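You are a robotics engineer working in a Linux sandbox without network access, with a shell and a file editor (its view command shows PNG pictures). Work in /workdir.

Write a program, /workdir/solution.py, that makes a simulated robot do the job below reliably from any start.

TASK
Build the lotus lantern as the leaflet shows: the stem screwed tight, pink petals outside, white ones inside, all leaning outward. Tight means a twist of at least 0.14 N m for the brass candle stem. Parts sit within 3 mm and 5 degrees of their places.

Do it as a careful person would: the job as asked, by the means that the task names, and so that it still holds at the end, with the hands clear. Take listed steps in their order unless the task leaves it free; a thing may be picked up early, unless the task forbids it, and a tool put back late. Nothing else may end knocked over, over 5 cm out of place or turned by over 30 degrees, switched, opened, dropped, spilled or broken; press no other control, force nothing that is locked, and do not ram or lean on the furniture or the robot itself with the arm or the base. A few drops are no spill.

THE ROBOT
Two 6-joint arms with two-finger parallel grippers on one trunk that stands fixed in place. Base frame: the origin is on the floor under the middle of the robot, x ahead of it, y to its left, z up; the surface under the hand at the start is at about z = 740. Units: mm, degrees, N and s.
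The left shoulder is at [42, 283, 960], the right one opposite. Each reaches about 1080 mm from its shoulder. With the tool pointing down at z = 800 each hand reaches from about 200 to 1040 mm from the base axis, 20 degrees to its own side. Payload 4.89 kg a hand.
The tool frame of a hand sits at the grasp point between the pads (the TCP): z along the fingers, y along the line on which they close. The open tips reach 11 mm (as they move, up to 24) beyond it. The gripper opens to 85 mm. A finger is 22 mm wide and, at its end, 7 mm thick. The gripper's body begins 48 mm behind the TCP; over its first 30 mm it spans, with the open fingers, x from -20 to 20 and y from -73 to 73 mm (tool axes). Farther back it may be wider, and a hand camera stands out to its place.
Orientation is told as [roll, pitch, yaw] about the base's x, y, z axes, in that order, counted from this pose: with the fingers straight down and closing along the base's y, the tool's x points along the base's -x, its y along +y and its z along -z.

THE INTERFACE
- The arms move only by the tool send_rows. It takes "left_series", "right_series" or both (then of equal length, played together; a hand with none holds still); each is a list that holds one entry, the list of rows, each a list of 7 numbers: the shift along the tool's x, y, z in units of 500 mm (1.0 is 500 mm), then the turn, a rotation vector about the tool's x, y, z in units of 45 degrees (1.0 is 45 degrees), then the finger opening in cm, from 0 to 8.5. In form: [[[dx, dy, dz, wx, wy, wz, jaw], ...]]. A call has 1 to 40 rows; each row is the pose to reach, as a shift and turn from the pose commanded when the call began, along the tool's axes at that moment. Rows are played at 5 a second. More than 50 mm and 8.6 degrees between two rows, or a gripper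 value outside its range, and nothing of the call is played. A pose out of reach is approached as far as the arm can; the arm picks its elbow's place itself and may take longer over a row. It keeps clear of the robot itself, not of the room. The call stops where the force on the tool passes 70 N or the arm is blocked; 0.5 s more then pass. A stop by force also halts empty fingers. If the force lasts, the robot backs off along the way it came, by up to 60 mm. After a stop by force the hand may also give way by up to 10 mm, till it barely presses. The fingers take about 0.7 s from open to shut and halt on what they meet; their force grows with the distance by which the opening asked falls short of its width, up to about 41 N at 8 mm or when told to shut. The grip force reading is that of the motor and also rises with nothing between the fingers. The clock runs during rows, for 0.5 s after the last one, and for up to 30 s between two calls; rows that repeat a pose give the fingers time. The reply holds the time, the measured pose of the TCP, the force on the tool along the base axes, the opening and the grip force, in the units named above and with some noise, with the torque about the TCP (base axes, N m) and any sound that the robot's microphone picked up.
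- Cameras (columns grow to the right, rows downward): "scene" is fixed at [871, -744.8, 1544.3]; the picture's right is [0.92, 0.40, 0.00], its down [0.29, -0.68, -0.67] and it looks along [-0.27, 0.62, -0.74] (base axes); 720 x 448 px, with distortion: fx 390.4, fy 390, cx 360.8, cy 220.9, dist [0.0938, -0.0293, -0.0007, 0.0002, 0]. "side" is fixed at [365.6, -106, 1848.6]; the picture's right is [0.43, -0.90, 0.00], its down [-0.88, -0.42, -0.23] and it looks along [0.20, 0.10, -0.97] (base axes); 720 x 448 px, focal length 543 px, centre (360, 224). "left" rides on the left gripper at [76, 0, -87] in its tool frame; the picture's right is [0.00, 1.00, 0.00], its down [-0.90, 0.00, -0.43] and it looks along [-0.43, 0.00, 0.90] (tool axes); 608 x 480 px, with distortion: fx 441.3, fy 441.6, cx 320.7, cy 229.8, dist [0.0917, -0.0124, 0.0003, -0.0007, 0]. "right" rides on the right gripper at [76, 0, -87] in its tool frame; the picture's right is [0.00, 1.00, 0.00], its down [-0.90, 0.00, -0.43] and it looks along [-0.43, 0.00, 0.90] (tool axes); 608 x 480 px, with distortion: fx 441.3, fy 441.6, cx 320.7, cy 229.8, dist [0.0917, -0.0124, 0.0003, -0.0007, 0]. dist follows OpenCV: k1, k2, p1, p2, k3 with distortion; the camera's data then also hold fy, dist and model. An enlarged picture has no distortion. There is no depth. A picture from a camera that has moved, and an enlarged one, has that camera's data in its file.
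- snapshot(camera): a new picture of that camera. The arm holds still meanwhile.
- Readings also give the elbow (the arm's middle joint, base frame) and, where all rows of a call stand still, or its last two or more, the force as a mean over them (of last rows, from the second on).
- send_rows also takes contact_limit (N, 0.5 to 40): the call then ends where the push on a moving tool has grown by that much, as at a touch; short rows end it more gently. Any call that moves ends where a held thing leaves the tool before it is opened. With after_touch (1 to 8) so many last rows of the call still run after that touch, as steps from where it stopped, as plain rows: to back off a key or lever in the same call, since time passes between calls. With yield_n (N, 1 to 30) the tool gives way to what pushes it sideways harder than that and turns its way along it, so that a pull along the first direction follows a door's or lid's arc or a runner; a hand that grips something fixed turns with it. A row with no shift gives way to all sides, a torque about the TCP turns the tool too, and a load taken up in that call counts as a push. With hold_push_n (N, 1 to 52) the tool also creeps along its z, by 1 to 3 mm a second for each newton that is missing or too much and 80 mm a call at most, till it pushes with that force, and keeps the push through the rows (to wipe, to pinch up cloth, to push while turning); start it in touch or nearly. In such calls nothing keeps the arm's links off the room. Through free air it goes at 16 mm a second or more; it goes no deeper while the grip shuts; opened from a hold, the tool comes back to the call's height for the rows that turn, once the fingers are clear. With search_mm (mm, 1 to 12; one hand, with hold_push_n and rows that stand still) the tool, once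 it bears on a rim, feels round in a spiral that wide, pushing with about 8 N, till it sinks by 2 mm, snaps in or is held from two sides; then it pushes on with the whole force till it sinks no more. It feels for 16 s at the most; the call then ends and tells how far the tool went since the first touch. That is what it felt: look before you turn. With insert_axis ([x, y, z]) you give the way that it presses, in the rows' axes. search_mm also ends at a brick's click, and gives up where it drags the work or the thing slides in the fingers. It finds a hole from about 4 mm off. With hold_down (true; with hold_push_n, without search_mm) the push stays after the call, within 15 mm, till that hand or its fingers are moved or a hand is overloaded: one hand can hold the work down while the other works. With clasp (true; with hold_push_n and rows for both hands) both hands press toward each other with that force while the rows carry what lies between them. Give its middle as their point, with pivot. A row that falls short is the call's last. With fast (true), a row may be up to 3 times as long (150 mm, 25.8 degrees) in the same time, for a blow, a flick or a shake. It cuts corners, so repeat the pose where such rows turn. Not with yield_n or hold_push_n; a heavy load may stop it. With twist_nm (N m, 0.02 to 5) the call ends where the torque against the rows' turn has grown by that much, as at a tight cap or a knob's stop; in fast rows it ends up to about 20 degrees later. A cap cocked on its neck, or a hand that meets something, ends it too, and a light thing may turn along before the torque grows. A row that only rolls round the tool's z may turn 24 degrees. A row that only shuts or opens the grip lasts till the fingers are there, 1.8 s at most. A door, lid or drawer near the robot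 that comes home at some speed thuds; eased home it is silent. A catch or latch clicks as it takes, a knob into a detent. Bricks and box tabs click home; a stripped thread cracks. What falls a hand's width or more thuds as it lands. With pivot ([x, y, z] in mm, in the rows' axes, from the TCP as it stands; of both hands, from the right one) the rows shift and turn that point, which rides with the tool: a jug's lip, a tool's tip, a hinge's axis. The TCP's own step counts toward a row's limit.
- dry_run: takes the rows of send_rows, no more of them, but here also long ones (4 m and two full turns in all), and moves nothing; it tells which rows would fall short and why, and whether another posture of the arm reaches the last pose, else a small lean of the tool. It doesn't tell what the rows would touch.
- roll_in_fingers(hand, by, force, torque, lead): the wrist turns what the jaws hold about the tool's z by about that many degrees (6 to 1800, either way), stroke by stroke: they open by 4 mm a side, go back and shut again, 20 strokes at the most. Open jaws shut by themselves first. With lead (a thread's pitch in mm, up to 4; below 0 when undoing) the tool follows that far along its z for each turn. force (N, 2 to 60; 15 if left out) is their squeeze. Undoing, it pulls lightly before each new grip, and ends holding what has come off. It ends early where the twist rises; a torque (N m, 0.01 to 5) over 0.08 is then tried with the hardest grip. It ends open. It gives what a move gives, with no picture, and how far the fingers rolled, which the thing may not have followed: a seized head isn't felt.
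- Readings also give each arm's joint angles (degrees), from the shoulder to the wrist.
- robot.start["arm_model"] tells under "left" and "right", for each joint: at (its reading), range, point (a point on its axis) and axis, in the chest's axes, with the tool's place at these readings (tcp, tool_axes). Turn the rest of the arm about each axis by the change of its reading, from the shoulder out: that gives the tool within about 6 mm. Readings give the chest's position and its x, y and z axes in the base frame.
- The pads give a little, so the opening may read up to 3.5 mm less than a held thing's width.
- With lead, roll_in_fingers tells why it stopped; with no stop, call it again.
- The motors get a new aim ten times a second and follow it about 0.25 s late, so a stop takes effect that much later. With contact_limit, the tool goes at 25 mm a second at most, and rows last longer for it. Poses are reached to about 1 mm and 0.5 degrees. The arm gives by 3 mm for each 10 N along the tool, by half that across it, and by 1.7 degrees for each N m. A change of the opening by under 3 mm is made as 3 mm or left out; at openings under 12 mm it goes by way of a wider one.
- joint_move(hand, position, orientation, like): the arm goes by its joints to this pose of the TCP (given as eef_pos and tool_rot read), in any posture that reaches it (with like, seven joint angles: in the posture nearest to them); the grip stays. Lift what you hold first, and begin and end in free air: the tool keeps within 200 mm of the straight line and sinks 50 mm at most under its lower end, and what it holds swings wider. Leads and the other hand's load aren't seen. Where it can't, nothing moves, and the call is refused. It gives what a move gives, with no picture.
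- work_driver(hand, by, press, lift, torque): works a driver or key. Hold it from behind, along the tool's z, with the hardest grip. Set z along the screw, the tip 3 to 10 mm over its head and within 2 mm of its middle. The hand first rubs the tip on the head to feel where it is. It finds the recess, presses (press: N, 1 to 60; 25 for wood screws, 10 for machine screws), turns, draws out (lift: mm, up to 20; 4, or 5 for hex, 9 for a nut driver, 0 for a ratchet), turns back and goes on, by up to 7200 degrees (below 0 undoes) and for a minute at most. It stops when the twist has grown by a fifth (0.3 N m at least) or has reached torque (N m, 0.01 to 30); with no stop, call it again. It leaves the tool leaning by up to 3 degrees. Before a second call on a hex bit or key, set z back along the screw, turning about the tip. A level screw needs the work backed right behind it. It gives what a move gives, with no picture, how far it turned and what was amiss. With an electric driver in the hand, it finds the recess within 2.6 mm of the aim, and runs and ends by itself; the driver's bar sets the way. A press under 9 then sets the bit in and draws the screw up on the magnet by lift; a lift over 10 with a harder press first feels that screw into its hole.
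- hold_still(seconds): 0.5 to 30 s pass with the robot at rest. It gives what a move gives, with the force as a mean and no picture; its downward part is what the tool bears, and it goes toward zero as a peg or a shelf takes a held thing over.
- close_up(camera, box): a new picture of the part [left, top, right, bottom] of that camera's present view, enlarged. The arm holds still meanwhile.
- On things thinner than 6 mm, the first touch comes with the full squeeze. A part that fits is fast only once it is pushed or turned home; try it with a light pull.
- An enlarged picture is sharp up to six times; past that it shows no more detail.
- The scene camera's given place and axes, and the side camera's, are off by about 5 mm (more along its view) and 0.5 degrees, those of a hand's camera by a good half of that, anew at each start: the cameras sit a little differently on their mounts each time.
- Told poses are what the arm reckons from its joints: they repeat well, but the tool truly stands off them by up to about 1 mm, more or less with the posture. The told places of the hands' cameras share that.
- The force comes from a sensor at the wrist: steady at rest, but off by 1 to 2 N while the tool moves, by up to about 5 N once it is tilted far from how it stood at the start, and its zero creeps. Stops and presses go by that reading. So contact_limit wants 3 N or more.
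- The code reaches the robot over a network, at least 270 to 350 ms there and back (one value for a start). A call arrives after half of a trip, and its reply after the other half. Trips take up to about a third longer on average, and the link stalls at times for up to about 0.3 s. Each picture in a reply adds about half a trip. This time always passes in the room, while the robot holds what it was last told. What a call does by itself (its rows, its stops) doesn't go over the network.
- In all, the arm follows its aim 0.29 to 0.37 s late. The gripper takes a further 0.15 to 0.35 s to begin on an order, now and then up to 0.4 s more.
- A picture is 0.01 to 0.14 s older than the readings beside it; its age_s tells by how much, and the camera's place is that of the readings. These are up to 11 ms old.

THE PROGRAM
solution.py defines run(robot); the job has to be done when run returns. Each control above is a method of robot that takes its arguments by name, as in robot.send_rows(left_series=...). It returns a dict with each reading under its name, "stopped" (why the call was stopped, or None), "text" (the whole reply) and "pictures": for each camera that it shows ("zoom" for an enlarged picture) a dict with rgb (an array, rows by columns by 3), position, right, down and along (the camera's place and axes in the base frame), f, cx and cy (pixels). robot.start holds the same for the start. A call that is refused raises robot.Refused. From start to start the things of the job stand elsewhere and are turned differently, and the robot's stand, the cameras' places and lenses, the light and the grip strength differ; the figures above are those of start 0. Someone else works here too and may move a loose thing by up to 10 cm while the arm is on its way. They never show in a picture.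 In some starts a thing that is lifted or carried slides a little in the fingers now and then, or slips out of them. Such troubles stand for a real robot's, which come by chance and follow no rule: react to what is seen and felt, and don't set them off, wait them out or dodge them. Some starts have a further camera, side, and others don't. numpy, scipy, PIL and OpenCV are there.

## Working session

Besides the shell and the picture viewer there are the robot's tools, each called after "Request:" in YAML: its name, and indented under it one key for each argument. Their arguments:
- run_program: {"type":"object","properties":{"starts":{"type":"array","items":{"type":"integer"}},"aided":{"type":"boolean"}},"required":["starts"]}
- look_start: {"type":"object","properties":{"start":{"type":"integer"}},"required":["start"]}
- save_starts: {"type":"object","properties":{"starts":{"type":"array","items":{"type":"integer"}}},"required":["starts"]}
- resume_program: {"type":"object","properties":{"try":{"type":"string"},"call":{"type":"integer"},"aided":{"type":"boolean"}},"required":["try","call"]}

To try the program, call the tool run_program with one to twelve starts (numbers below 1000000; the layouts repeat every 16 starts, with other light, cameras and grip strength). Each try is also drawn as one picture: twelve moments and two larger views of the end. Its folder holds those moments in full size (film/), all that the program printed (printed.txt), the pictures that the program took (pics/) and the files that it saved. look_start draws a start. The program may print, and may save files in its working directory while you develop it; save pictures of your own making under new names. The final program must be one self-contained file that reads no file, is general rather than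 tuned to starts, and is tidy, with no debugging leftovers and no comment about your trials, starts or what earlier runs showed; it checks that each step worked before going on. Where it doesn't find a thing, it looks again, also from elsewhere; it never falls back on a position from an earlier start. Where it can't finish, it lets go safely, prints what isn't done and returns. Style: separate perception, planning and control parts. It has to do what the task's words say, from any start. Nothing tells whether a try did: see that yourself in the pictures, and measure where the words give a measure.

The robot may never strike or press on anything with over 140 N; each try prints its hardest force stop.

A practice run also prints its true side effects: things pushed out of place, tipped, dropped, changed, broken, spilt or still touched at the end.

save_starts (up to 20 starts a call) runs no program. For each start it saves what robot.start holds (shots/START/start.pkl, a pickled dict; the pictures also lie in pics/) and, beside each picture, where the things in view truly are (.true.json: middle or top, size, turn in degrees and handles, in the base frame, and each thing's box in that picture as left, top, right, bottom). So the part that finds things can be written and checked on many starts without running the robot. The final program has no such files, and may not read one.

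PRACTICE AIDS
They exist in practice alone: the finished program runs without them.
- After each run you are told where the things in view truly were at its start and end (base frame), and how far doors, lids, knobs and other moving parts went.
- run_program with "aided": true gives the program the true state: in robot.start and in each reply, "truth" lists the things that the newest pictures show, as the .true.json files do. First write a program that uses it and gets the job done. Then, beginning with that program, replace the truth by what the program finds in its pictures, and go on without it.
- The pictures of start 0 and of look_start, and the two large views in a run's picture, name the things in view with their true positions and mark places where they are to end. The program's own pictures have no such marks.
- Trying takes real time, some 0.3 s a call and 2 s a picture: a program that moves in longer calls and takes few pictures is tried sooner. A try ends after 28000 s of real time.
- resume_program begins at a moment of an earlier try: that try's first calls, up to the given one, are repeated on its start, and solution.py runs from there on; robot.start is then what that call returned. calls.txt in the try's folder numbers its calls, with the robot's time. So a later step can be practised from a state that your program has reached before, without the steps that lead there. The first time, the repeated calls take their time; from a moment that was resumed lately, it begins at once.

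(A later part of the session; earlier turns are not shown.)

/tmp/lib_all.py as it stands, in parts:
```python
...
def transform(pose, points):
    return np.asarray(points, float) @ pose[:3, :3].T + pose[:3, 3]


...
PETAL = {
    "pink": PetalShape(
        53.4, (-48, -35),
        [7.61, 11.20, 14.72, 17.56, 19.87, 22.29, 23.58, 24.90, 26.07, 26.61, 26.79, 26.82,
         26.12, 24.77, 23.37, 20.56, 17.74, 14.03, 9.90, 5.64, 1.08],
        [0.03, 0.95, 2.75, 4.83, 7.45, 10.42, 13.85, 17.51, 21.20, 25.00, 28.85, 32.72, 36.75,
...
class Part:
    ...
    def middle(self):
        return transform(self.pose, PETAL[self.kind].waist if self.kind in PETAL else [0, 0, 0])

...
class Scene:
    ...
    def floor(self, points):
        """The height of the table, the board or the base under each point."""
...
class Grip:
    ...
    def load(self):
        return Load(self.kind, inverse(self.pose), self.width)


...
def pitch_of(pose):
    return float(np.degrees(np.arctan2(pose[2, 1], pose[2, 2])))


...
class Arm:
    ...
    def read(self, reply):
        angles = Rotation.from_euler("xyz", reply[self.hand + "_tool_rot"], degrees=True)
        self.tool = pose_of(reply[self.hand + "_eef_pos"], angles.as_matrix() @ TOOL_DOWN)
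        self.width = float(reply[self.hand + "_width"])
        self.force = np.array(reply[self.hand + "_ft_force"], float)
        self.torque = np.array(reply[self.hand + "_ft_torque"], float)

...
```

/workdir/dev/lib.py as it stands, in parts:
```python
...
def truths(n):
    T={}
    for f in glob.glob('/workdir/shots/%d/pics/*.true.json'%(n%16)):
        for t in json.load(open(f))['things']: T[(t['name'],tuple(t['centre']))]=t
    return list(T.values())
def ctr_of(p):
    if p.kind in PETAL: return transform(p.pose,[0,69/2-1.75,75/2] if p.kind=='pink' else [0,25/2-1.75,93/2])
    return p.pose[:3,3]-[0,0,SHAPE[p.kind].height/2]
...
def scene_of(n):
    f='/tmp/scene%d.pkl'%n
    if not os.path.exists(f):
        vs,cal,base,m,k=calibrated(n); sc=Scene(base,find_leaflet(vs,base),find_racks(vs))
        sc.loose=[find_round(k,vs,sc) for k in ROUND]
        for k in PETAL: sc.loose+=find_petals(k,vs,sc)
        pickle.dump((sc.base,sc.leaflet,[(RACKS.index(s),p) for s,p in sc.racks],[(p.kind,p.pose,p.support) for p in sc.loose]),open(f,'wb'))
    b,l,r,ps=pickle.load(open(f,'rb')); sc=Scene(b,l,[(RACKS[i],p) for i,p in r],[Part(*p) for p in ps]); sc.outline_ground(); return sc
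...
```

View /workdir/v/find_2.png

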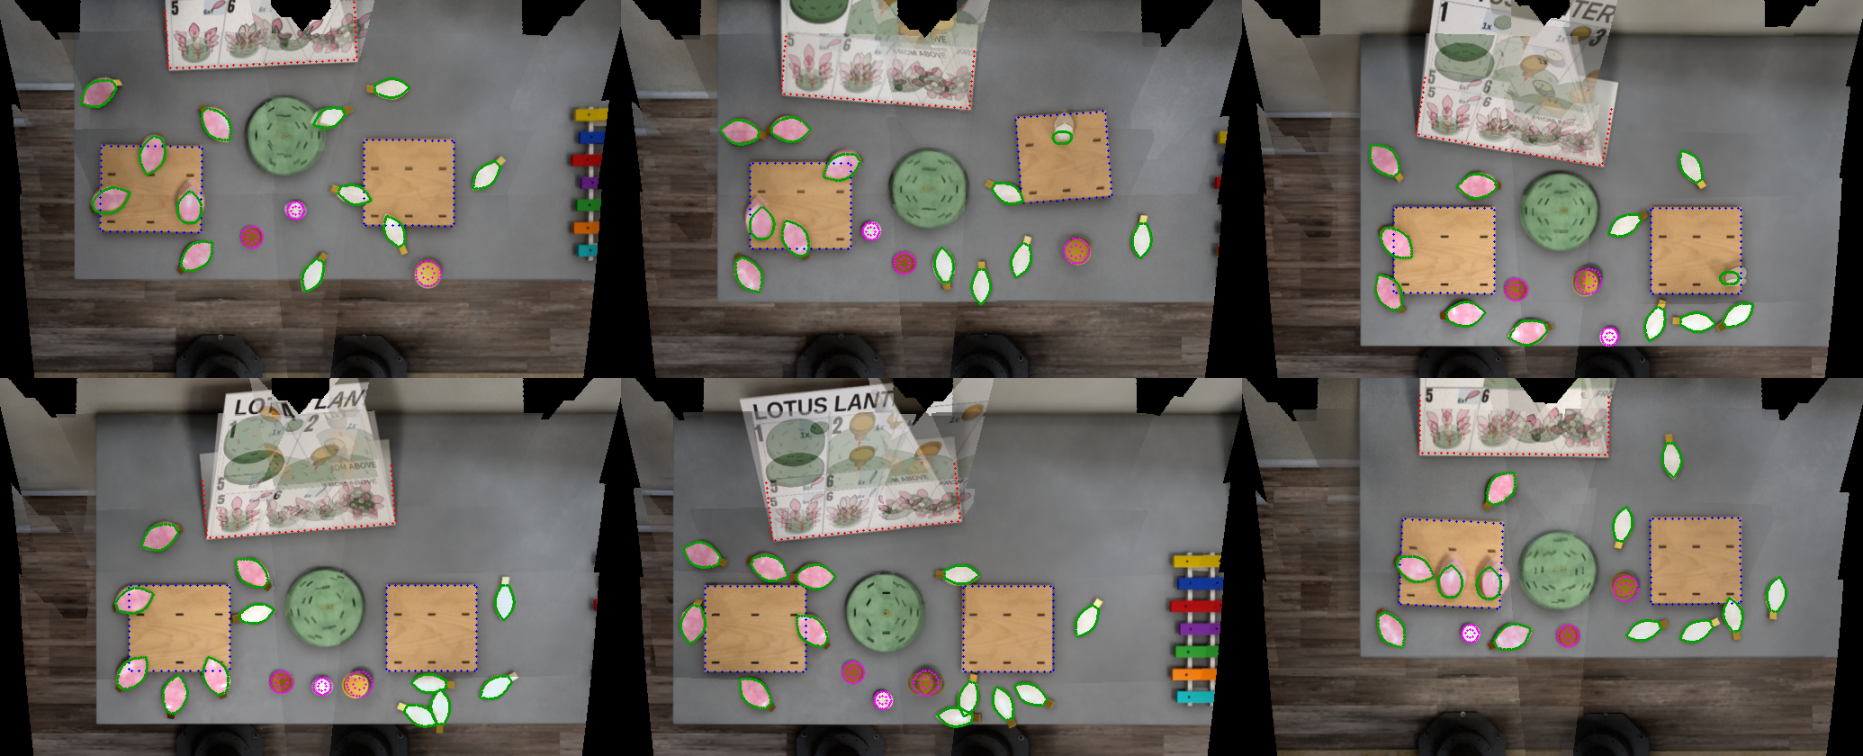

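View /workdir/v/find_10.png

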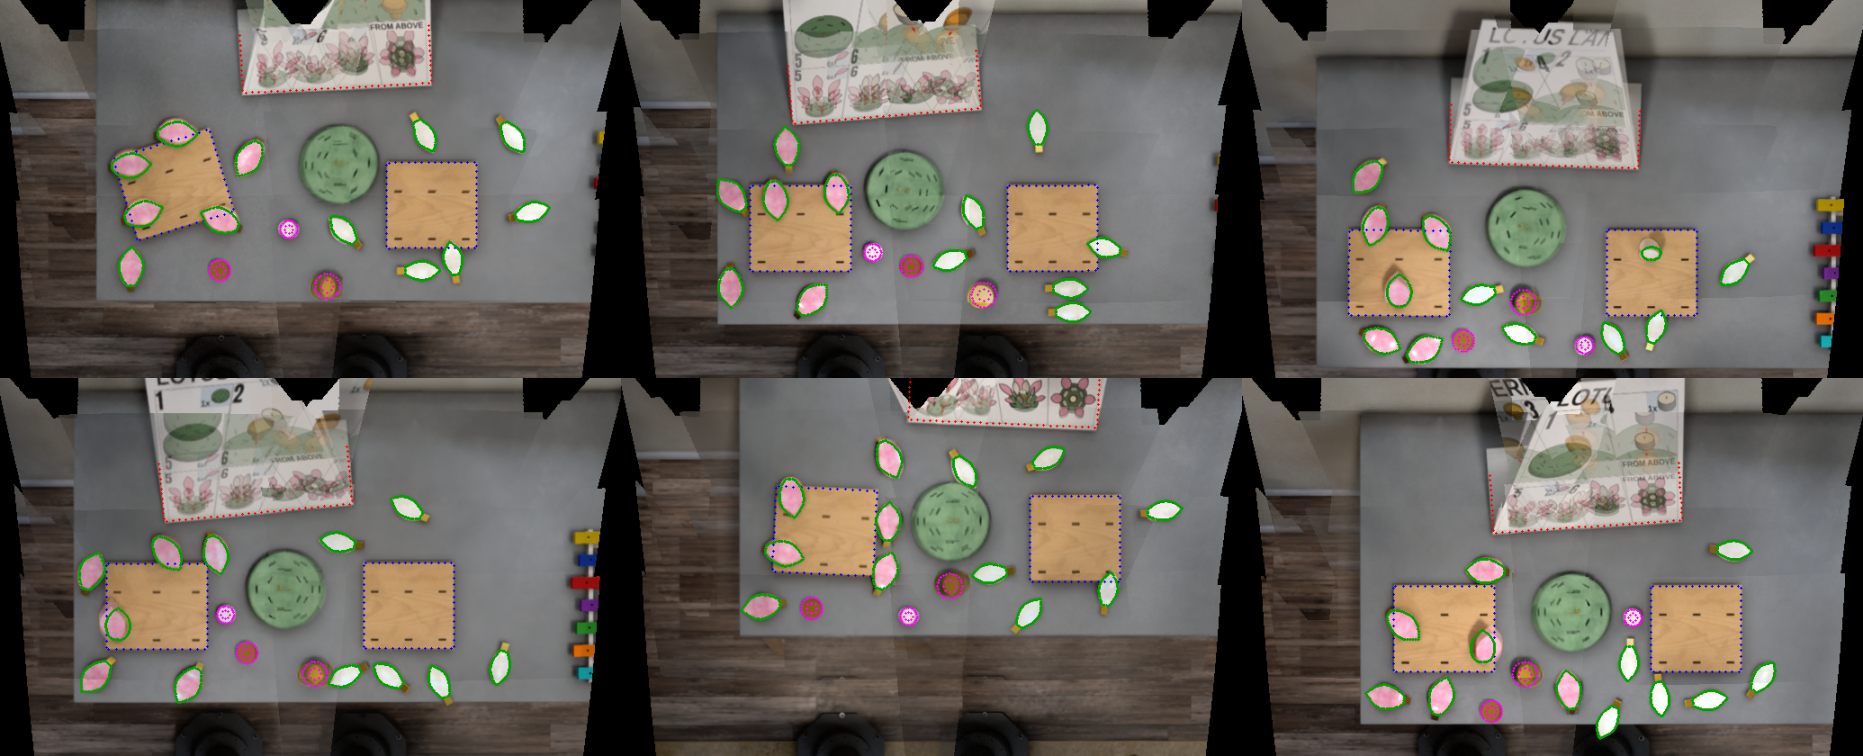

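```bash
cd /workdir && export OMP_NUM_THREADS=1 && cat > /tmp/d1.py <<'P'
exec(open('/workdir/dev/lib.py').read())
for n in range(16):
    sc=scene_of(n); T=truths(n)
    for p in sc.loose:
        if p.kind in PETAL:
            pit=pitch_of(p.pose)
            if abs(pit-PETAL[p.kind].rests[0])>3:
                c=ctr_of(p); t=min([t for t in T if p.kind in t['name']],key=lambda t:np.linalg.norm(c-t['centre']))
                w=transform(p.pose,PETAL[p.kind].waist+np.array([[s*(PETAL[p.kind].width/2+6),0,0] for s in (1,-1)]))
                print(n,p.kind,p.middle.round(),'pitch %.0f'%pit,'true tilt',t['tilt'],'z',t['centre'][2],'mine %.1f'%c[2],'tab z %.1f'%transform(p.pose,[0,0,7])[2],'waist over floor',(w[:,2]-sc.floor(w)).round(1))
P
python3 /tmp/d1.py
```

```text
0 pink [543. 339. 766.] pitch -35 true tilt 35 z 752.0 mine 753.1 tab z 747.0 waist over floor [26.1  6.3]
0 pink [657. 335. 767.] pitch -35 true tilt 35 z 752.0 mine 753.5 tab z 747.1 waist over floor [26.  7.]
1 pink [568. 184. 795.] pitch -3 true tilt 4 z 781.0 mine 781.7 tab z 753.3 waist over floor [55.3 35. ]
1 pink [568. 356. 795.] pitch -4 true tilt 4 z 781.0 mine 781.5 tab z 753.3 waist over floor [34.8 55. ]
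2 pink [624. 372. 766.] pitch -35 true tilt 35 z 752.0 mine 753.1 tab z 747.0 waist over floor [5.2 7.1]
2 pink [604. 198. 795.] pitch -4 true tilt 4 z 781.0 mine 781.4 tab z 753.3 waist over floor [54.9 34.8]
2 pink [723. 280. 765.] pitch -37 true tilt 35 z 752.0 mine 751.9 tab z 746.9 waist over floor [5.  4.7]
2 white [ 636. -169.  752.] pitch 91 true tilt 93 z 752.0 mine 751.6 tab z 741.9 waist over floor [12.9 10.4]
2 white [ 555. -257.  753.] pitch 90 true tilt 90 z 754.0 mine 752.7 tab z 742.0 waist over floor [12.3 13.6]
2 white [ 807. -113.  755.] pitch 88 true tilt 88 z 755.0 mine 754.2 tab z 742.4 waist over floor [15.  14.3]
3 pink [539. 232. 767.] pitch -35 true tilt 35 z 752.0 mine 753.5 tab z 747.0 waist over floor [7.  6.1]
3 pink [569. 306. 795.] pitch -4 true tilt 4 z 781.0 mine 781.4 tab z 753.2 waist over floor [34.8 54.9]
3 pink [697. 129. 765.] pitch -36 true tilt 35 z 752.0 mine 752.5 tab z 746.8 waist over floor [25.9  5. ]
3 white [ 763. -362.  800.] pitch -3 true tilt 4 z 792.0 mine 792.0 tab z 753.3 waist over floor [40.1 39.9]
3 white [ 639. -241.  751.] pitch 92 true tilt 94 z 751.0 mine 750.8 tab z 741.8 waist over floor [10.7 10.6]
4 pink [469.  84. 795.] pitch -4 true tilt 4 z 781.0 mine 781.3 tab z 753.3 waist over floor [55.1 34.5]
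4 pink [518. 259. 766.] pitch -36 true tilt 36 z 753.0 mine 752.7 tab z 747.0 waist over floor [5.  6.5]
5 pink [527. 275. 766.] pitch -36 true tilt 35 z 752.0 mine 752.7 tab z 747.0 waist over floor [25.8  5.7]
5 pink [420. 293. 764.] pitch -37 true tilt 50 z 744.0 mine 751.3 tab z 746.8 waist over floor [ 4.9 23.6]
5 white [ 451. -464.  800.] pitch -4 true tilt 4 z 792.0 mine 792.1 tab z 753.3 waist over floor [60. 40.]
6 pink [414. 324. 766.] pitch -35 true tilt 35 z 752.0 mine 753.1 tab z 747.0 waist over floor [26.  26.2]
6 pink [407. 140. 767.] pitch -35 true tilt 35 z 752.0 mine 753.6 tab z 747.0 waist over floor [ 6.4 26.9]
6 pink [574. 320. 767.] pitch -34 true tilt 35 z 752.0 mine 754.0 tab z 747.1 waist over floor [6.  8.3]
7 pink [508. 196. 767.] pitch -34 true tilt 35 z 752.0 mine 753.7 tab z 747.0 waist over floor [27.6  6.1]
8 pink [584. 296. 767.] pitch -34 true tilt 35 z 752.0 mine 753.8 tab z 747.0 waist over floor [7.1 6.7]
8 pink [723. 270. 795.] pitch -5 true tilt 4 z 781.0 mine 781.1 tab z 753.3 waist over floor [34.4 34.8]
9 pink [644. 234. 765.] pitch -37 true tilt 36 z 753.0 mine 751.6 tab z 746.8 waist over floor [2.5 6.5]
9 pink [613. 156. 795.] pitch -4 true tilt 4 z 781.0 mine 781.5 tab z 753.3 waist over floor [35.1 34.8]
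9 pink [609.  70. 795.] pitch -4 true tilt 4 z 781.0 mine 781.5 tab z 753.3 waist over floor [55.2 34.8]
9 white [ 542. -472.  750.] pitch 93 true tilt 93 z 752.0 mine 750.4 tab z 741.6 waist over floor [ 9.  11.4]
10 pink [580. 130. 767.] pitch -34 true tilt 35 z 752.0 mine 753.7 tab z 747.0 waist over floor [ 7.7 25.8]
10 pink [594. 300. 766.] pitch -35 true tilt 35 z 752.0 mine 753.0 tab z 747.0 waist over floor [5.3 6.8]
10 pink [701. 327. 766.] pitch -35 true tilt 36 z 753.0 mine 753.0 tab z 746.9 waist over floor [ 4.4 27.6]
10 pink [771. 225. 765.] pitch -37 true tilt 35 z 752.0 mine 751.9 tab z 746.9 waist over floor [ 4.1 25.6]
10 white [ 494. -387.  751.] pitch 92 true tilt 93 z 752.0 mine 751.4 tab z 741.8 waist over floor [11.2 11.5]
11 pink [597. 384. 766.] pitch -35 true tilt 35 z 752.0 mine 753.2 tab z 747.0 waist over floor [5.8 6.6]
11 pink [595. 197. 795.] pitch -4 true tilt 4 z 781.0 mine 781.7 tab z 753.3 waist over floor [55.1 35. ]
11 pink [726. 223. 767.] pitch -34 true tilt 35 z 752.0 mine 753.8 tab z 747.1 waist over floor [27.7  6.1]
11 white [ 607. -364.  800.] pitch -4 true tilt 4 z 792.0 mine 792.0 tab z 753.3 waist over floor [59.9 40. ]
12 pink [638. 140. 766.] pitch -35 true tilt 35 z 752.0 mine 752.9 tab z 747.0 waist over floor [ 5.8 26.1]
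12 pink [623. 275. 765.] pitch -36 true tilt 35 z 752.0 mine 752.4 tab z 747.0 waist over floor [5.9 4.9]
12 white [ 518. -455.  752.] pitch 91 true tilt 91 z 753.0 mine 752.0 tab z 742.0 waist over floor [13.2 11.1]
13 pink [419. 270. 795.] pitch -4 true tilt 4 z 781.0 mine 781.4 tab z 753.3 waist over floor [34.8 34.8]
13 pink [550. 185. 766.] pitch -35 true tilt 35 z 752.0 mine 753.3 tab z 747.0 waist over floor [ 6.9 25.8]
13 pink [566. 322. 766.] pitch -35 true tilt 35 z 752.0 mine 753.4 tab z 747.0 waist over floor [26.2  6.8]
13 white [ 506. -291.  800.] pitch -4 true tilt 4 z 792.0 mine 791.9 tab z 753.2 waist over floor [40.  39.8]
13 white [ 343. -301.  750.] pitch 93 true tilt 93 z 752.0 mine 750.6 tab z 741.7 waist over floor [10.6 10.4]
14 pink [518. 357. 795.] pitch -4 true tilt 4 z 781.0 mine 781.7 tab z 753.3 waist over floor [35.  55.3]
14 pink [678. 246. 765.] pitch -36 true tilt 35 z 752.0 mine 752.3 tab z 746.9 waist over floor [25.5 25.1]
15 pink [802. 240. 764.] pitch -37 true tilt 35 z 752.0 mine 751.5 tab z 746.9 waist over floor [4.6 4.3]
15 pink [678. 256. 765.] pitch -36 true tilt 35 z 752.0 mine 752.1 tab z 746.8 waist over floor [4.9 5.3]
15 white [ 599. -464.  751.] pitch 92 true tilt 92 z 752.0 mine 751.3 tab z 741.8 waist over floor [11.  11.8]
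```

```bash
cd /workdir && python3 - <<'P'
import pickle
s=pickle.load(open('shots/0/start.pkl','rb'))
print(s.keys()); print(s['arm_model']['right']['range'], s['arm_model']['right']['at'])
P
cat dev/x5.py dev/x3.py | head -80; ls runs; grep -l roll runs/*/calls.txt
```

```text
dict_keys(['stopped', 'text', 'time_s', 'left_eef_pos', 'left_tool_rot', 'left_ft_force', 'left_ft_torque', 'left_width', 'left_grip_force', 'left_joint angles', 'left_elbow', 'right_eef_pos', 'right_tool_rot', 'right_ft_force', 'right_ft_torque', 'right_width', 'right_grip_force', 'right_joint angles', 'right_elbow', 'chest position', 'chest axes', 'pictures', 'arm_model'])
[[-170.0, 170.0], [-95.0, 112.0], [0.0, 0.0], [2.0, 164.0], [-66.0, 273.0], [-170.0, 170.0], [-175.0, 175.0]] [0.78, 4.45, 0.0, 101.14, 105.6, 90.04, 0.78]
def run(robot):
    b=Body(robot); R=b.arms['right']; L=b.arms['left']
    b.play({'left':path_to(L.aim,down([520,380,1000])),'right':path_to(R.aim,down([520,-400,1000]))})
    base=calib(b,pose_of([703,-14,763],turn_z(96)))
    c=base[:3,3]
    s=np.array([451,-251,776.])
    b.move('right',down(s+[0,0,60])); b.move('right',down(s+[0,0,10]),70,step=15)
    b.set_fingers('right',0)
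    b.move('right',down(s+[0,0,90]),step=20); 
    b.move('right',down([c[0]+1.8,c[1],826]),settle=2); save('stem_over',b.look('right'))
    b.move('left',look_pose(c+[0,0,20],-90,25,300),settle=2)
    b.move('right',down([c[0]+1.8,c[1],800]),step=2,contact_limit=4); rep(b,'right','touch off 1.8')
    b.move('right',down([c[0]+3.2,c[1],826]));b.move('right',down([c[0]+3.2,c[1],800]),step=2,contact_limit=4); rep(b,'right','touch off 3.2')
    b.move('right',down([c[0]+1,c[1],826]));b.move('right',down([c[0]+1,c[1],800]),step=2,contact_limit=4); rep(b,'right','touch off 1')
    r=robot.roll_in_fingers(hand='right',by=1500,force=20,torque=0.06,lead=1.5); b.take_in(r); R.aim=R.tool; R.opening=R.width
    rep(b,'right','roll'); print([l for l in r['text'].split('\n') if not l.startswith(('left_','right_','chest','truth'))][:6])
    base=see_base(b,'left',base)
    b.set_fingers('right',0); rep(b,'right','grip')
    for k in range(40):
        b.move('right',R.aim@pose_of(rotation=turn_z(2)),settle=1); print('%.1f %.2f'%(turn_vector(R.tool[:3,:3]@TOOL_DOWN)[2],R.torque[2]),[l for l in b.reply['text'].split('\n') if 'sound' in l or 'hear' in l],end='; ')
        if k%4==3:
            nb=see_base(b,'left',base)
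            if abs(azimuth(nb[:3,0])-azimuth(base[:3,0]))>4: break
    b.set_fingers('right',75); b.move('right',shifted(R.aim,[0,0,100]))
def run(robot):
    b,base=resumed(robot,0,'009_start0'); R=b.arms['right']; L=b.arms['left']
    base=base@pose_of(rotation=turn_z(-8))
    S=PETAL['pink']; P=truth_pose('pink',[466,183,742],-22,-48)
    G=edge_grip('pink',-20,9)
    go(b,'left',backed(P@G,70),opening=85,settle=2); v=b.look('left',transform(P,S.cloud*1.15))
    f=fit_shape(S,[v],P,pose_of(transform(P,S.waist)),[5,5,.5,1,1,5],(4,3,2,1,.6)); print(f.support,f.values); cv2.imwrite('pink_table.png',draw(v,S,f.pose)); P=f.pose
    b.set_fingers('left',68)
    b.move('left',backed(P@G,12)); b.move('left',P@G,step=4,contact_limit=4); rep(b,'left','at pink')
    b.set_fingers('left',0); rep(b,'left','pink')
    b.move('left',shifted(L.aim,[0,0,100]),step=20)
    H=pose_of([560,100,930],turn_z(180)@turn_x(0))
    go(b,'left',H@G,settle=2); rep(b,'left','held')
    v=b.look('left'); save('in0',v); v=b.look('left',transform(H,S.cloud*1.1)); save('in1',v,G)
    f=fit_shape(S,[v],v.tool@inverse(G),v.tool,[3,.5,3,2,5,2],(4,3,2,1,.6)); print(f.support,f.values); cv2.imwrite('pink_hand.png',draw(v,S,f.pose))
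    t=transform(H,[0,20,35])
    for i,(az,el) in enumerate([(90,25),(90,5),(60,15),(30,15),(0,25),(120,15)]):
        go(b,'right',look_pose(t,az,el,290),settle=2); save('out%d'%i,b.look('right',t+box_corners([-40]*3,[40]*3)),(v.tool,G))
    go(b,'right',look_pose(t,60,15,290))
    go(b,'right',down([520,-300,1000]))
    held=inverse(v.tool)@f.pose
    slots=[slot_pose(base,'pink',i) for i in range(6)]
    i=int(np.argmin([abs(wrap(azimuth(s[:3,1])-90)) for s in slots])); slot=slots[i]
    go(b,'left',shifted(slot,[0,0,70])@inverse(held)); b.move('left',shifted(slot,[0,0,5])@inverse(held),step=20,settle=2)
    v=b.look('left'); save('hover',v)
    f=fit_shape(S,[v],v.tool@held,v.tool,[3,.5,3,2,5,2],(2,1,.6)); print(f.support,f.values)
    hid=lambda pts,eye:S.hides(transform(inverse(f.pose),pts),transform(inverse(f.pose),eye))
    g=fit_shape(BASE,[v],base,base,[3,3,.2,.01,.01,3],(3,2,1,.6),hid); print(g.support,g.values)
    cv2.imwrite('hover_fit.png',draw(v,BASE,g.pose,draw(v,S,f.pose,k=2),k=2))
    slot=slot_pose(g.pose,'pink',i); held=inverse(v.tool)@f.pose
    for k in range(5):
        b.move('left',shifted(slot,[0,0,6-3*(k%2)])@inverse(held),settle=1)
        e=(inverse(slot)@L.tool@held)[:3,3]; print(e)
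        if np.abs(e[:2]).max()<.25: break
    b.move('left',shifted(slot,[0,0,-22])@inverse(held),step=1.5,contact_limit=3); rep(b,'left','ins'); print((inverse(slot)@L.tool@held)[:3,3])
    b.wait(); rep(b,'left','ins')
    v=b.look('left'); save('inserted',v)
    f=fit_shape(S,[v],v.tool@held,v.tool,[3,.5,3,2,5,2],(3,2,1,.6)); print(f.support,f.values,(inverse(slot)@f.pose)[:3,3],rpy(inverse(slot)@f.pose))
002_start0
003_start3
004_start3
005_start0
006_start0
007_start17
007_start18
007_start22
007_start23
008_start16
008_start19
008_start20
008_start21
008_start24
008_start25
008_start26
008_start27
008_start28
008_start29
008_start30
008_start31
009_start0
010_start0
011_start0
012_start0
013_start0
013_start3
014_start32
014_start33
014_start34
014_start35
014_start36
014_start37
014_start38
014_start39
015_start40
015_start41
015_start42
015_start43
015_start44
015_start45
015_start46
015_start47
016_start48
016_start49
runs/009_start0/calls.txt
runs/010_start0/calls.txt
runs/011_start0/calls.txt
runs/012_start0/calls.txt
runs/013_start0/calls.txt
```

```bash
cd /workdir && cat runs/009_start0/printed.txt | cut -c1-420 | head -50; echo ----; cat runs/013_start0/printed.txt | cut -c1-600; cat dev/x2.py; grep roll runs/013_start0/calls.txt runs/009_start0/calls.txt
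```

```text
calib 6 [703.05 -14.77 763.  ] 95.61682475103575 [(array([ 76.34,  -3.14, -82.6 ]), array([-0.17,  0.11, -0.1 ])), (array([ 75.  ,   1.79, -83.54]), array([0.15, 0.07, 0.2 ]))]
at stem t=38 [ 451.  -251.1  786.3] [-0.2 -0.1 -0.2] w 70.6 0.1 F [-0.4  0.3  0. ] T [-0.04 -0.04  0.01] 
grip t=40 [ 450.9 -251.1  786.3] [-0.3 -0.1 -0.2] w 55.0 19.7 F [-0.5  0.5  0.1] T [-0.07 -0.06  0.01] 
lifted t=42 [ 450.6 -250.6  866. ] [-0.3  0.  -0.2] w 55.0 19.8 F [ 0.4  0.9 -1.7] T [-0.12  0.06 -0.01] 
over t=45 [702.8 -14.6 839.6] [0.  0.  0.2] w 55.0 20.2 F [ 0.5  0.2 -1.8] T [-0.04  0.06  0.  ] 
touch t=53 [702.9 -14.9 814.4] [-0.1  0.1  0.2] w 55.0 19.3 F [ 0.2  0.9 -3.2] T [-0.15  0.01  0.01] stopped in row 15 (right hand): the force on the tool changed by as much as was asked; the commanded pose now lies on the row's line, as far along as the tool got
time_s: 53.2
left_eef_pos: [702.5, 144.0, 891.7]
left_tool_rot: [0.0, -39.5, -89.8]
left_ft_force: [-1.8, 0.3, -1.6]
left_ft_torque: [-0.18, -0.17, 0.15]
left_width: 85.0
left_grip_force: 0.1
left_joint angles: [-1.1, 32.5, 0.0, 95.0, 126.8, 50.5, -91.1]
left_elbow: [288.8, 417.0, 1317.9]
right_eef_
wait t=54 [702.9 -14.9 814.4] [-0.1  0.1  0.2] w 55.0 19.6 F [ 0.   0.9 -3.9] T [-0.15  0.01  0.01] 
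roll t=84 [702.5 -15.  813.1] [ 0.2 -0.1 -0.2] w 68.6 0.1 F [-0.2  0.  -0.2] T [-0.02 -0.05  0.  ] 
['time_s: 84.4', 'fingers rolled: 360.0', 'strokes: 4'] ['stopped', 'text', 'time_s', 'chest position', 'chest axes', 'fingers rolled', 'strokes', 'truth', 'pictures']
base [702.85 -15.07 763.24] 95.55951484136897 0.8224850378254503
roll t=115 [702.5 -14.9 812.3] [ 0.5 -0.1  0. ] w 68.6 0.0 F [0.4 0.1 0.2] T [-0.03  0.07  0.  ] 
['time_s: 115.2', 'fingers rolled: 360.0', 'strokes: 4'] ['stopped', 'text', 'time_s', 'chest position', 'chest axes', 'fingers rolled', 'strokes', 'truth', 'pictures']
base [702.85 -15.   763.33] 95.54853120739811 0.8239013334919495
roll t=154 [703.  -15.  811.7] [ 0.51 -0.28  5.6 ] w 67.9 0.0 F [ 0.   0.6 -0.3] T [-0.1  -0.01  0.  ] the twist at the wrist rose to the torque asked for
['time_s: 153.8', 'fingers rolled: 312.0', 'strokes: 5', 'stopped: the twist at the wrist rose to the torque asked for'] ['stopped', 'text', 'time_s', 'chest position', 'chest axes', 'fingers rolled', 'strokes', 'truth', 'pictures']
base [702.79 -15.04 763.35] 95.55153323258506 0.8009957343264654
roll t=167 [702.8 -15.  811.8] [ 0.41 -0.18  4.6 ] w 69.0 0.0 F [ 0.2 -0.2 -0.4] T [0.04 0.03 0.  ] the twist at the wrist rose to the torque asked for
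['time_s: 167.2', 'fingers rolled: 0.0', 'strokes: 2', 'stopped: the twist at the wrist rose to the torque asked for'] ['stopped', 'text', 'time_s', 'chest position', 'chest axes', 'fingers rolled', 'strokes', 'truth', 'pictures']
base [702.63 -15.02 763.33] 93.50509618996213 0.800208392989359
roll t=180 [702.9 -15.  811.9] [ 0.41 -0.19  3.2 ] w 68.6 0.2 F [-0.2  0.5  0. ] T [-0.09 -0.03  0.  ] the twist at the wrist rose to the torque asked for
['time_s: 180.5', 'fingers rolled: 1.0', 'strokes: 2', 'stopped: the twist at the wrist rose to the torque asked for'] ['stopped', 'text', 'time_s', 'chest position', 'chest axes', 'fingers rolled', 'strokes', 'truth', 'pictures']
base [702.68 -14.98 763.34] 90.75951026100982 0.8007715075175806
roll t=194 [702.7 -14.7 812.2] [ 0.6  -0.29  1.8 ] w 68.6 0.1 F [-0.1  0.6 -0.3] T [-0.1  -0.03 -0.01] the twist at the wrist rose to the torque asked for
['time_s: 194.1', 'fingers rolled: 1.0', 'strokes: 2', 'stopped: the twist at the wrist rose to the torque asked for'] ['stopped', 'text', 'time_s', 'chest position', 'chest axes', 'fingers rolled', 'strokes', 'truth', 'pictures']
base [702.75 -14.64 763.33] 88.21345369058781 0.7931674037160624
----
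calib 6 [703.05 -14.79 763.  ] 95.58841917752432 [(array([ 76.34,  -3.1 , -82.6 ]), array([-0.17,  0.1 , -0.07])), (array([ 74.9 ,   1.89, -83.62]), array([0.16, 0.05, 0.22]))]
touch off 1.8 t=49 [704.  -14.6 817.6] [-0.2  0.  -0.2] w 55.0 41.0 F [-1.2  1.  -0.3] T [-0.04  0.01  0.01] stopped in row 6 (right hand): the force on the tool changed by as much as was asked; the commanded pose now lies on the row's line, as far along as the tool got
touch off 3.2 t=52 [707.  -15.  819.1] [0.2 0.1 0.3] w 55.0 40.8 F [ 0.  -0.2  0. ] T [ 0.02 -0.04  0.01] stopped in row 7 (right hand): the force on the tool changed by as much as was asked; the commanded pose now lies on the row's line, as far along as the tool got
touch off 1 t=56 [703.8 -14.6 817.4] [-0.2  0.  -0.2] w 55.0 40.5 F [-0.7  1.2 -0.9] T [-0.09  0.    0.02] stopped in row 7 (right hand): the force on the tool changed by as much as was asked; the commanded pose now lies on the row's line, as far along as the tool got
roll t=122 [703.  -14.7 815.9] [  -0.56    0.02 -130.2 ] w 68.6 0.1 F [-0.1  0.7 -0.1] T [-0.1  -0.02 -0.01] 
['time_s: 121.7', 'fingers rolled: 1030.0', 'strokes: 7']
base [702.85 -14.93 763.25] 95.56103778516186 0.7969952323346962
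grip t=124 [703.  -14.7 816.1] [  -0.56    0.02 -130.2 ] w 55.0 40.5 F [0.  0.5 0. ] T [-0.08 -0.01  0.  ] 
-132.2 0.02 []; -134.3 0.02 []; -136.4 0.01 []; -138.6 0.02 []; base [702.84 -14.85 763.28] 95.53969011125989 0.7935899181489791
-140.4 0.02 []; -142.4 0.03 []; -144.5 0.03 []; -146.4 0.03 []; base [702.85 -14.86 763.3 ] 95.54125671294 0.7948178539459484
-148.4 0.02 []; -150.5 0.02 []; -152.5 0.01 []; -153.4 0.03 []; base [702.87 -14.8  763.32] 95.52775817466477 0.7935271235764496
-153.5 0.00 []; -153.8 -0.03 []; -154.0 0.01 []; -154.0 0.01 []; base [704.11 -19.46 763.39] 95.73187976136816 0.8156314589193238
-154.4 0.00 []; -154.7 -0.02 []; -155.0 -0.04 []; -155.3 0.01 []; base [701.99 -11.91 763.26] 98.4189723398713 0.06570076644680849
-155.2 0.01 []; -155.6 0.01 []; -155.9 0.00 []; -156.3 0.02 []; base [700.4  -13.59 763.26] 92.53209915603107 0.04440001565832106
-156.5 0.03 []; -156.6 -0.01 []; -156.9 0.01 []; -157.2 0.02 []; base [704.27 -11.44 763.2 ] 95.06904506390822 0.036456398558741304
-157.3 0.01 []; -157.6 0.02 []; -158.0 0.00 []; -158.3 0.01 []; base [702.04 -13.92 763.24] 96.21064480428682 0.06572078658498
-158.4 -0.01 []; -158.6 0.01 []; -158.9 0.02 []; -159.0 -0.01 []; base [705.36 -19.82 763.27] 95.3693968978614 0.05003179163848374
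-159.3 -0.03 []; -159.7 -0.03 []; -159.7 0.01 []; -160.1 -0.01 []; base [704.07 -14.   763.23] 92.91661236569233 0.04989229117554678
def run(robot):
    b,base=resumed(robot,0,'009_start0'); R=b.arms['right']; L=b.arms['left']
    base=base@pose_of(rotation=turn_z(-7.4))
    base=see_base(b,'left',base); c=base[:3,3]
    b.move('right',down([c[0],c[1],811]),70,step=15); b.set_fingers('right',0); rep(b,'right','grip')
    for k in range(8):
        b.move('right',R.aim@pose_of(rotation=turn_z(.7))); rep(b,'right','turn')
    base=see_base(b,'left',base)
    b.set_fingers('right',75); b.move('right',shifted(R.aim,[0,0,100]))
    go(b,'left',down([520,380,1000]))
    go(b,'right',down([520,-300,950]))
    # liner
    s=np.array([779,142,756.])
    go(b,'left',down(s+[0,0,80],90),opening=62); b.move('left',down(s+[0,0,21.4-6],90),step=15); b.set_fingers('left',43); rep(b,'left','liner')
    b.move('left',down(s+[0,0,110],90),step=20,settle=2); save('liner_held',b.look('left'))
    go(b,'left',down([c[0],c[1],840],90),settle=1)
    b.move('left',down([c[0],c[1],810],90),step=2,contact_limit=3); rep(b,'left','liner touch'); save('liner_in',b.look('left'))
    b.set_fingers('left',60); b.move('left',shifted(L.aim,[0,0,60]),settle=2);  save('liner_done',b.look('left',c+box_corners([-35,-35,20],[35,35,50])))
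    go(b,'left',down([520,380,1000]))
    s=np.array([456,-327,760.])
    go(b,'right',down(s+[0,0,80]),opening=55); b.move('right',down(s+[0,0,22.9-6]),step=15); b.set_fingers('right',34); rep(b,'right','tea')
    b.move('right',down(s+[0,0,120]),step=20,settle=2); save('tea_held',b.look('right'))
    go(b,'right',down([c[0],c[1],850]),settle=1)
    b.move('right',down([c[0],c[1],815]),step=2,contact_limit=3); rep(b,'right','tea touch'); save('tea_in',b.look('right'))
    b.set_fingers('right',50); b.move('right',shifted(R.aim,[0,0,60]),settle=2);  save('tea_done',b.look('right',c+box_corners([-35,-35,20],[35,35,60])))
    go(b,'right',down([520,-300,1000]))
    # pink petal
    S=PETAL['pink']; P=truth_pose('pink',[466,183,742],-22,-48)
    G=edge_grip('pink',-20,10)
    go(b,'left',backed(P@G,70),opening=85,settle=2); v=b.look('left',transform(P,S.cloud*1.15))
    f=fit_shape(S,[v],P,pose_of(transform(P,S.waist)),[5,5,.5,1,1,5],(4,3,2,1,.6)); print(f.support,f.values); cv2.imwrite('pink_table.png',draw(v,S,f.pose)); P=f.pose
    b.move('left',P@G,68,step=15,contact_limit=4); rep(b,'left','at pink')
    b.set_fingers('left',0); rep(b,'left','pink')
    b.move('left',shifted(L.aim,[0,0,100]),step=20)
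    H=pose_of([520,120,930],turn_z(90)@turn_x(0))
    go(b,'left',H@G,settle=2); rep(b,'left','held')
    v=b.look('left'); save('in0',v); v=b.look('left',transform(H,S.cloud*1.1)); save('in1',v,G)
    f=fit_shape(S,[v],v.tool@inverse(G),v.tool,[3,.5,3,2,5,2],(4,3,2,1,.6)); print(f.support,f.values); cv2.imwrite('pink_hand.png',draw(v,S,f.pose))
    t=transform(H,[0,20,35])
    for i,(az,el) in enumerate([(90,25),(90,10),(60,15),(120,15),(45,25),(135,25)]):
        go(b,'right',look_pose(t,az,el,290),settle=2); save('out%d'%i,b.look('right',t+box_corners([-40]*3,[40]*3)),(v.tool,G))
runs/013_start0/calls.txt:28 121.7 s roll_in_fingers
runs/009_start0/calls.txt:27 84.4 s roll_in_fingers
runs/009_start0/calls.txt:30 115.2 s roll_in_fingers
runs/009_start0/calls.txt:33 153.8 s roll_in_fingers
runs/009_start0/calls.txt:36 167.2 s roll_in_fingers
runs/009_start0/calls.txt:39 180.5 s roll_in_fingers
runs/009_start0/calls.txt:42 194.1 s roll_in_fingers
```

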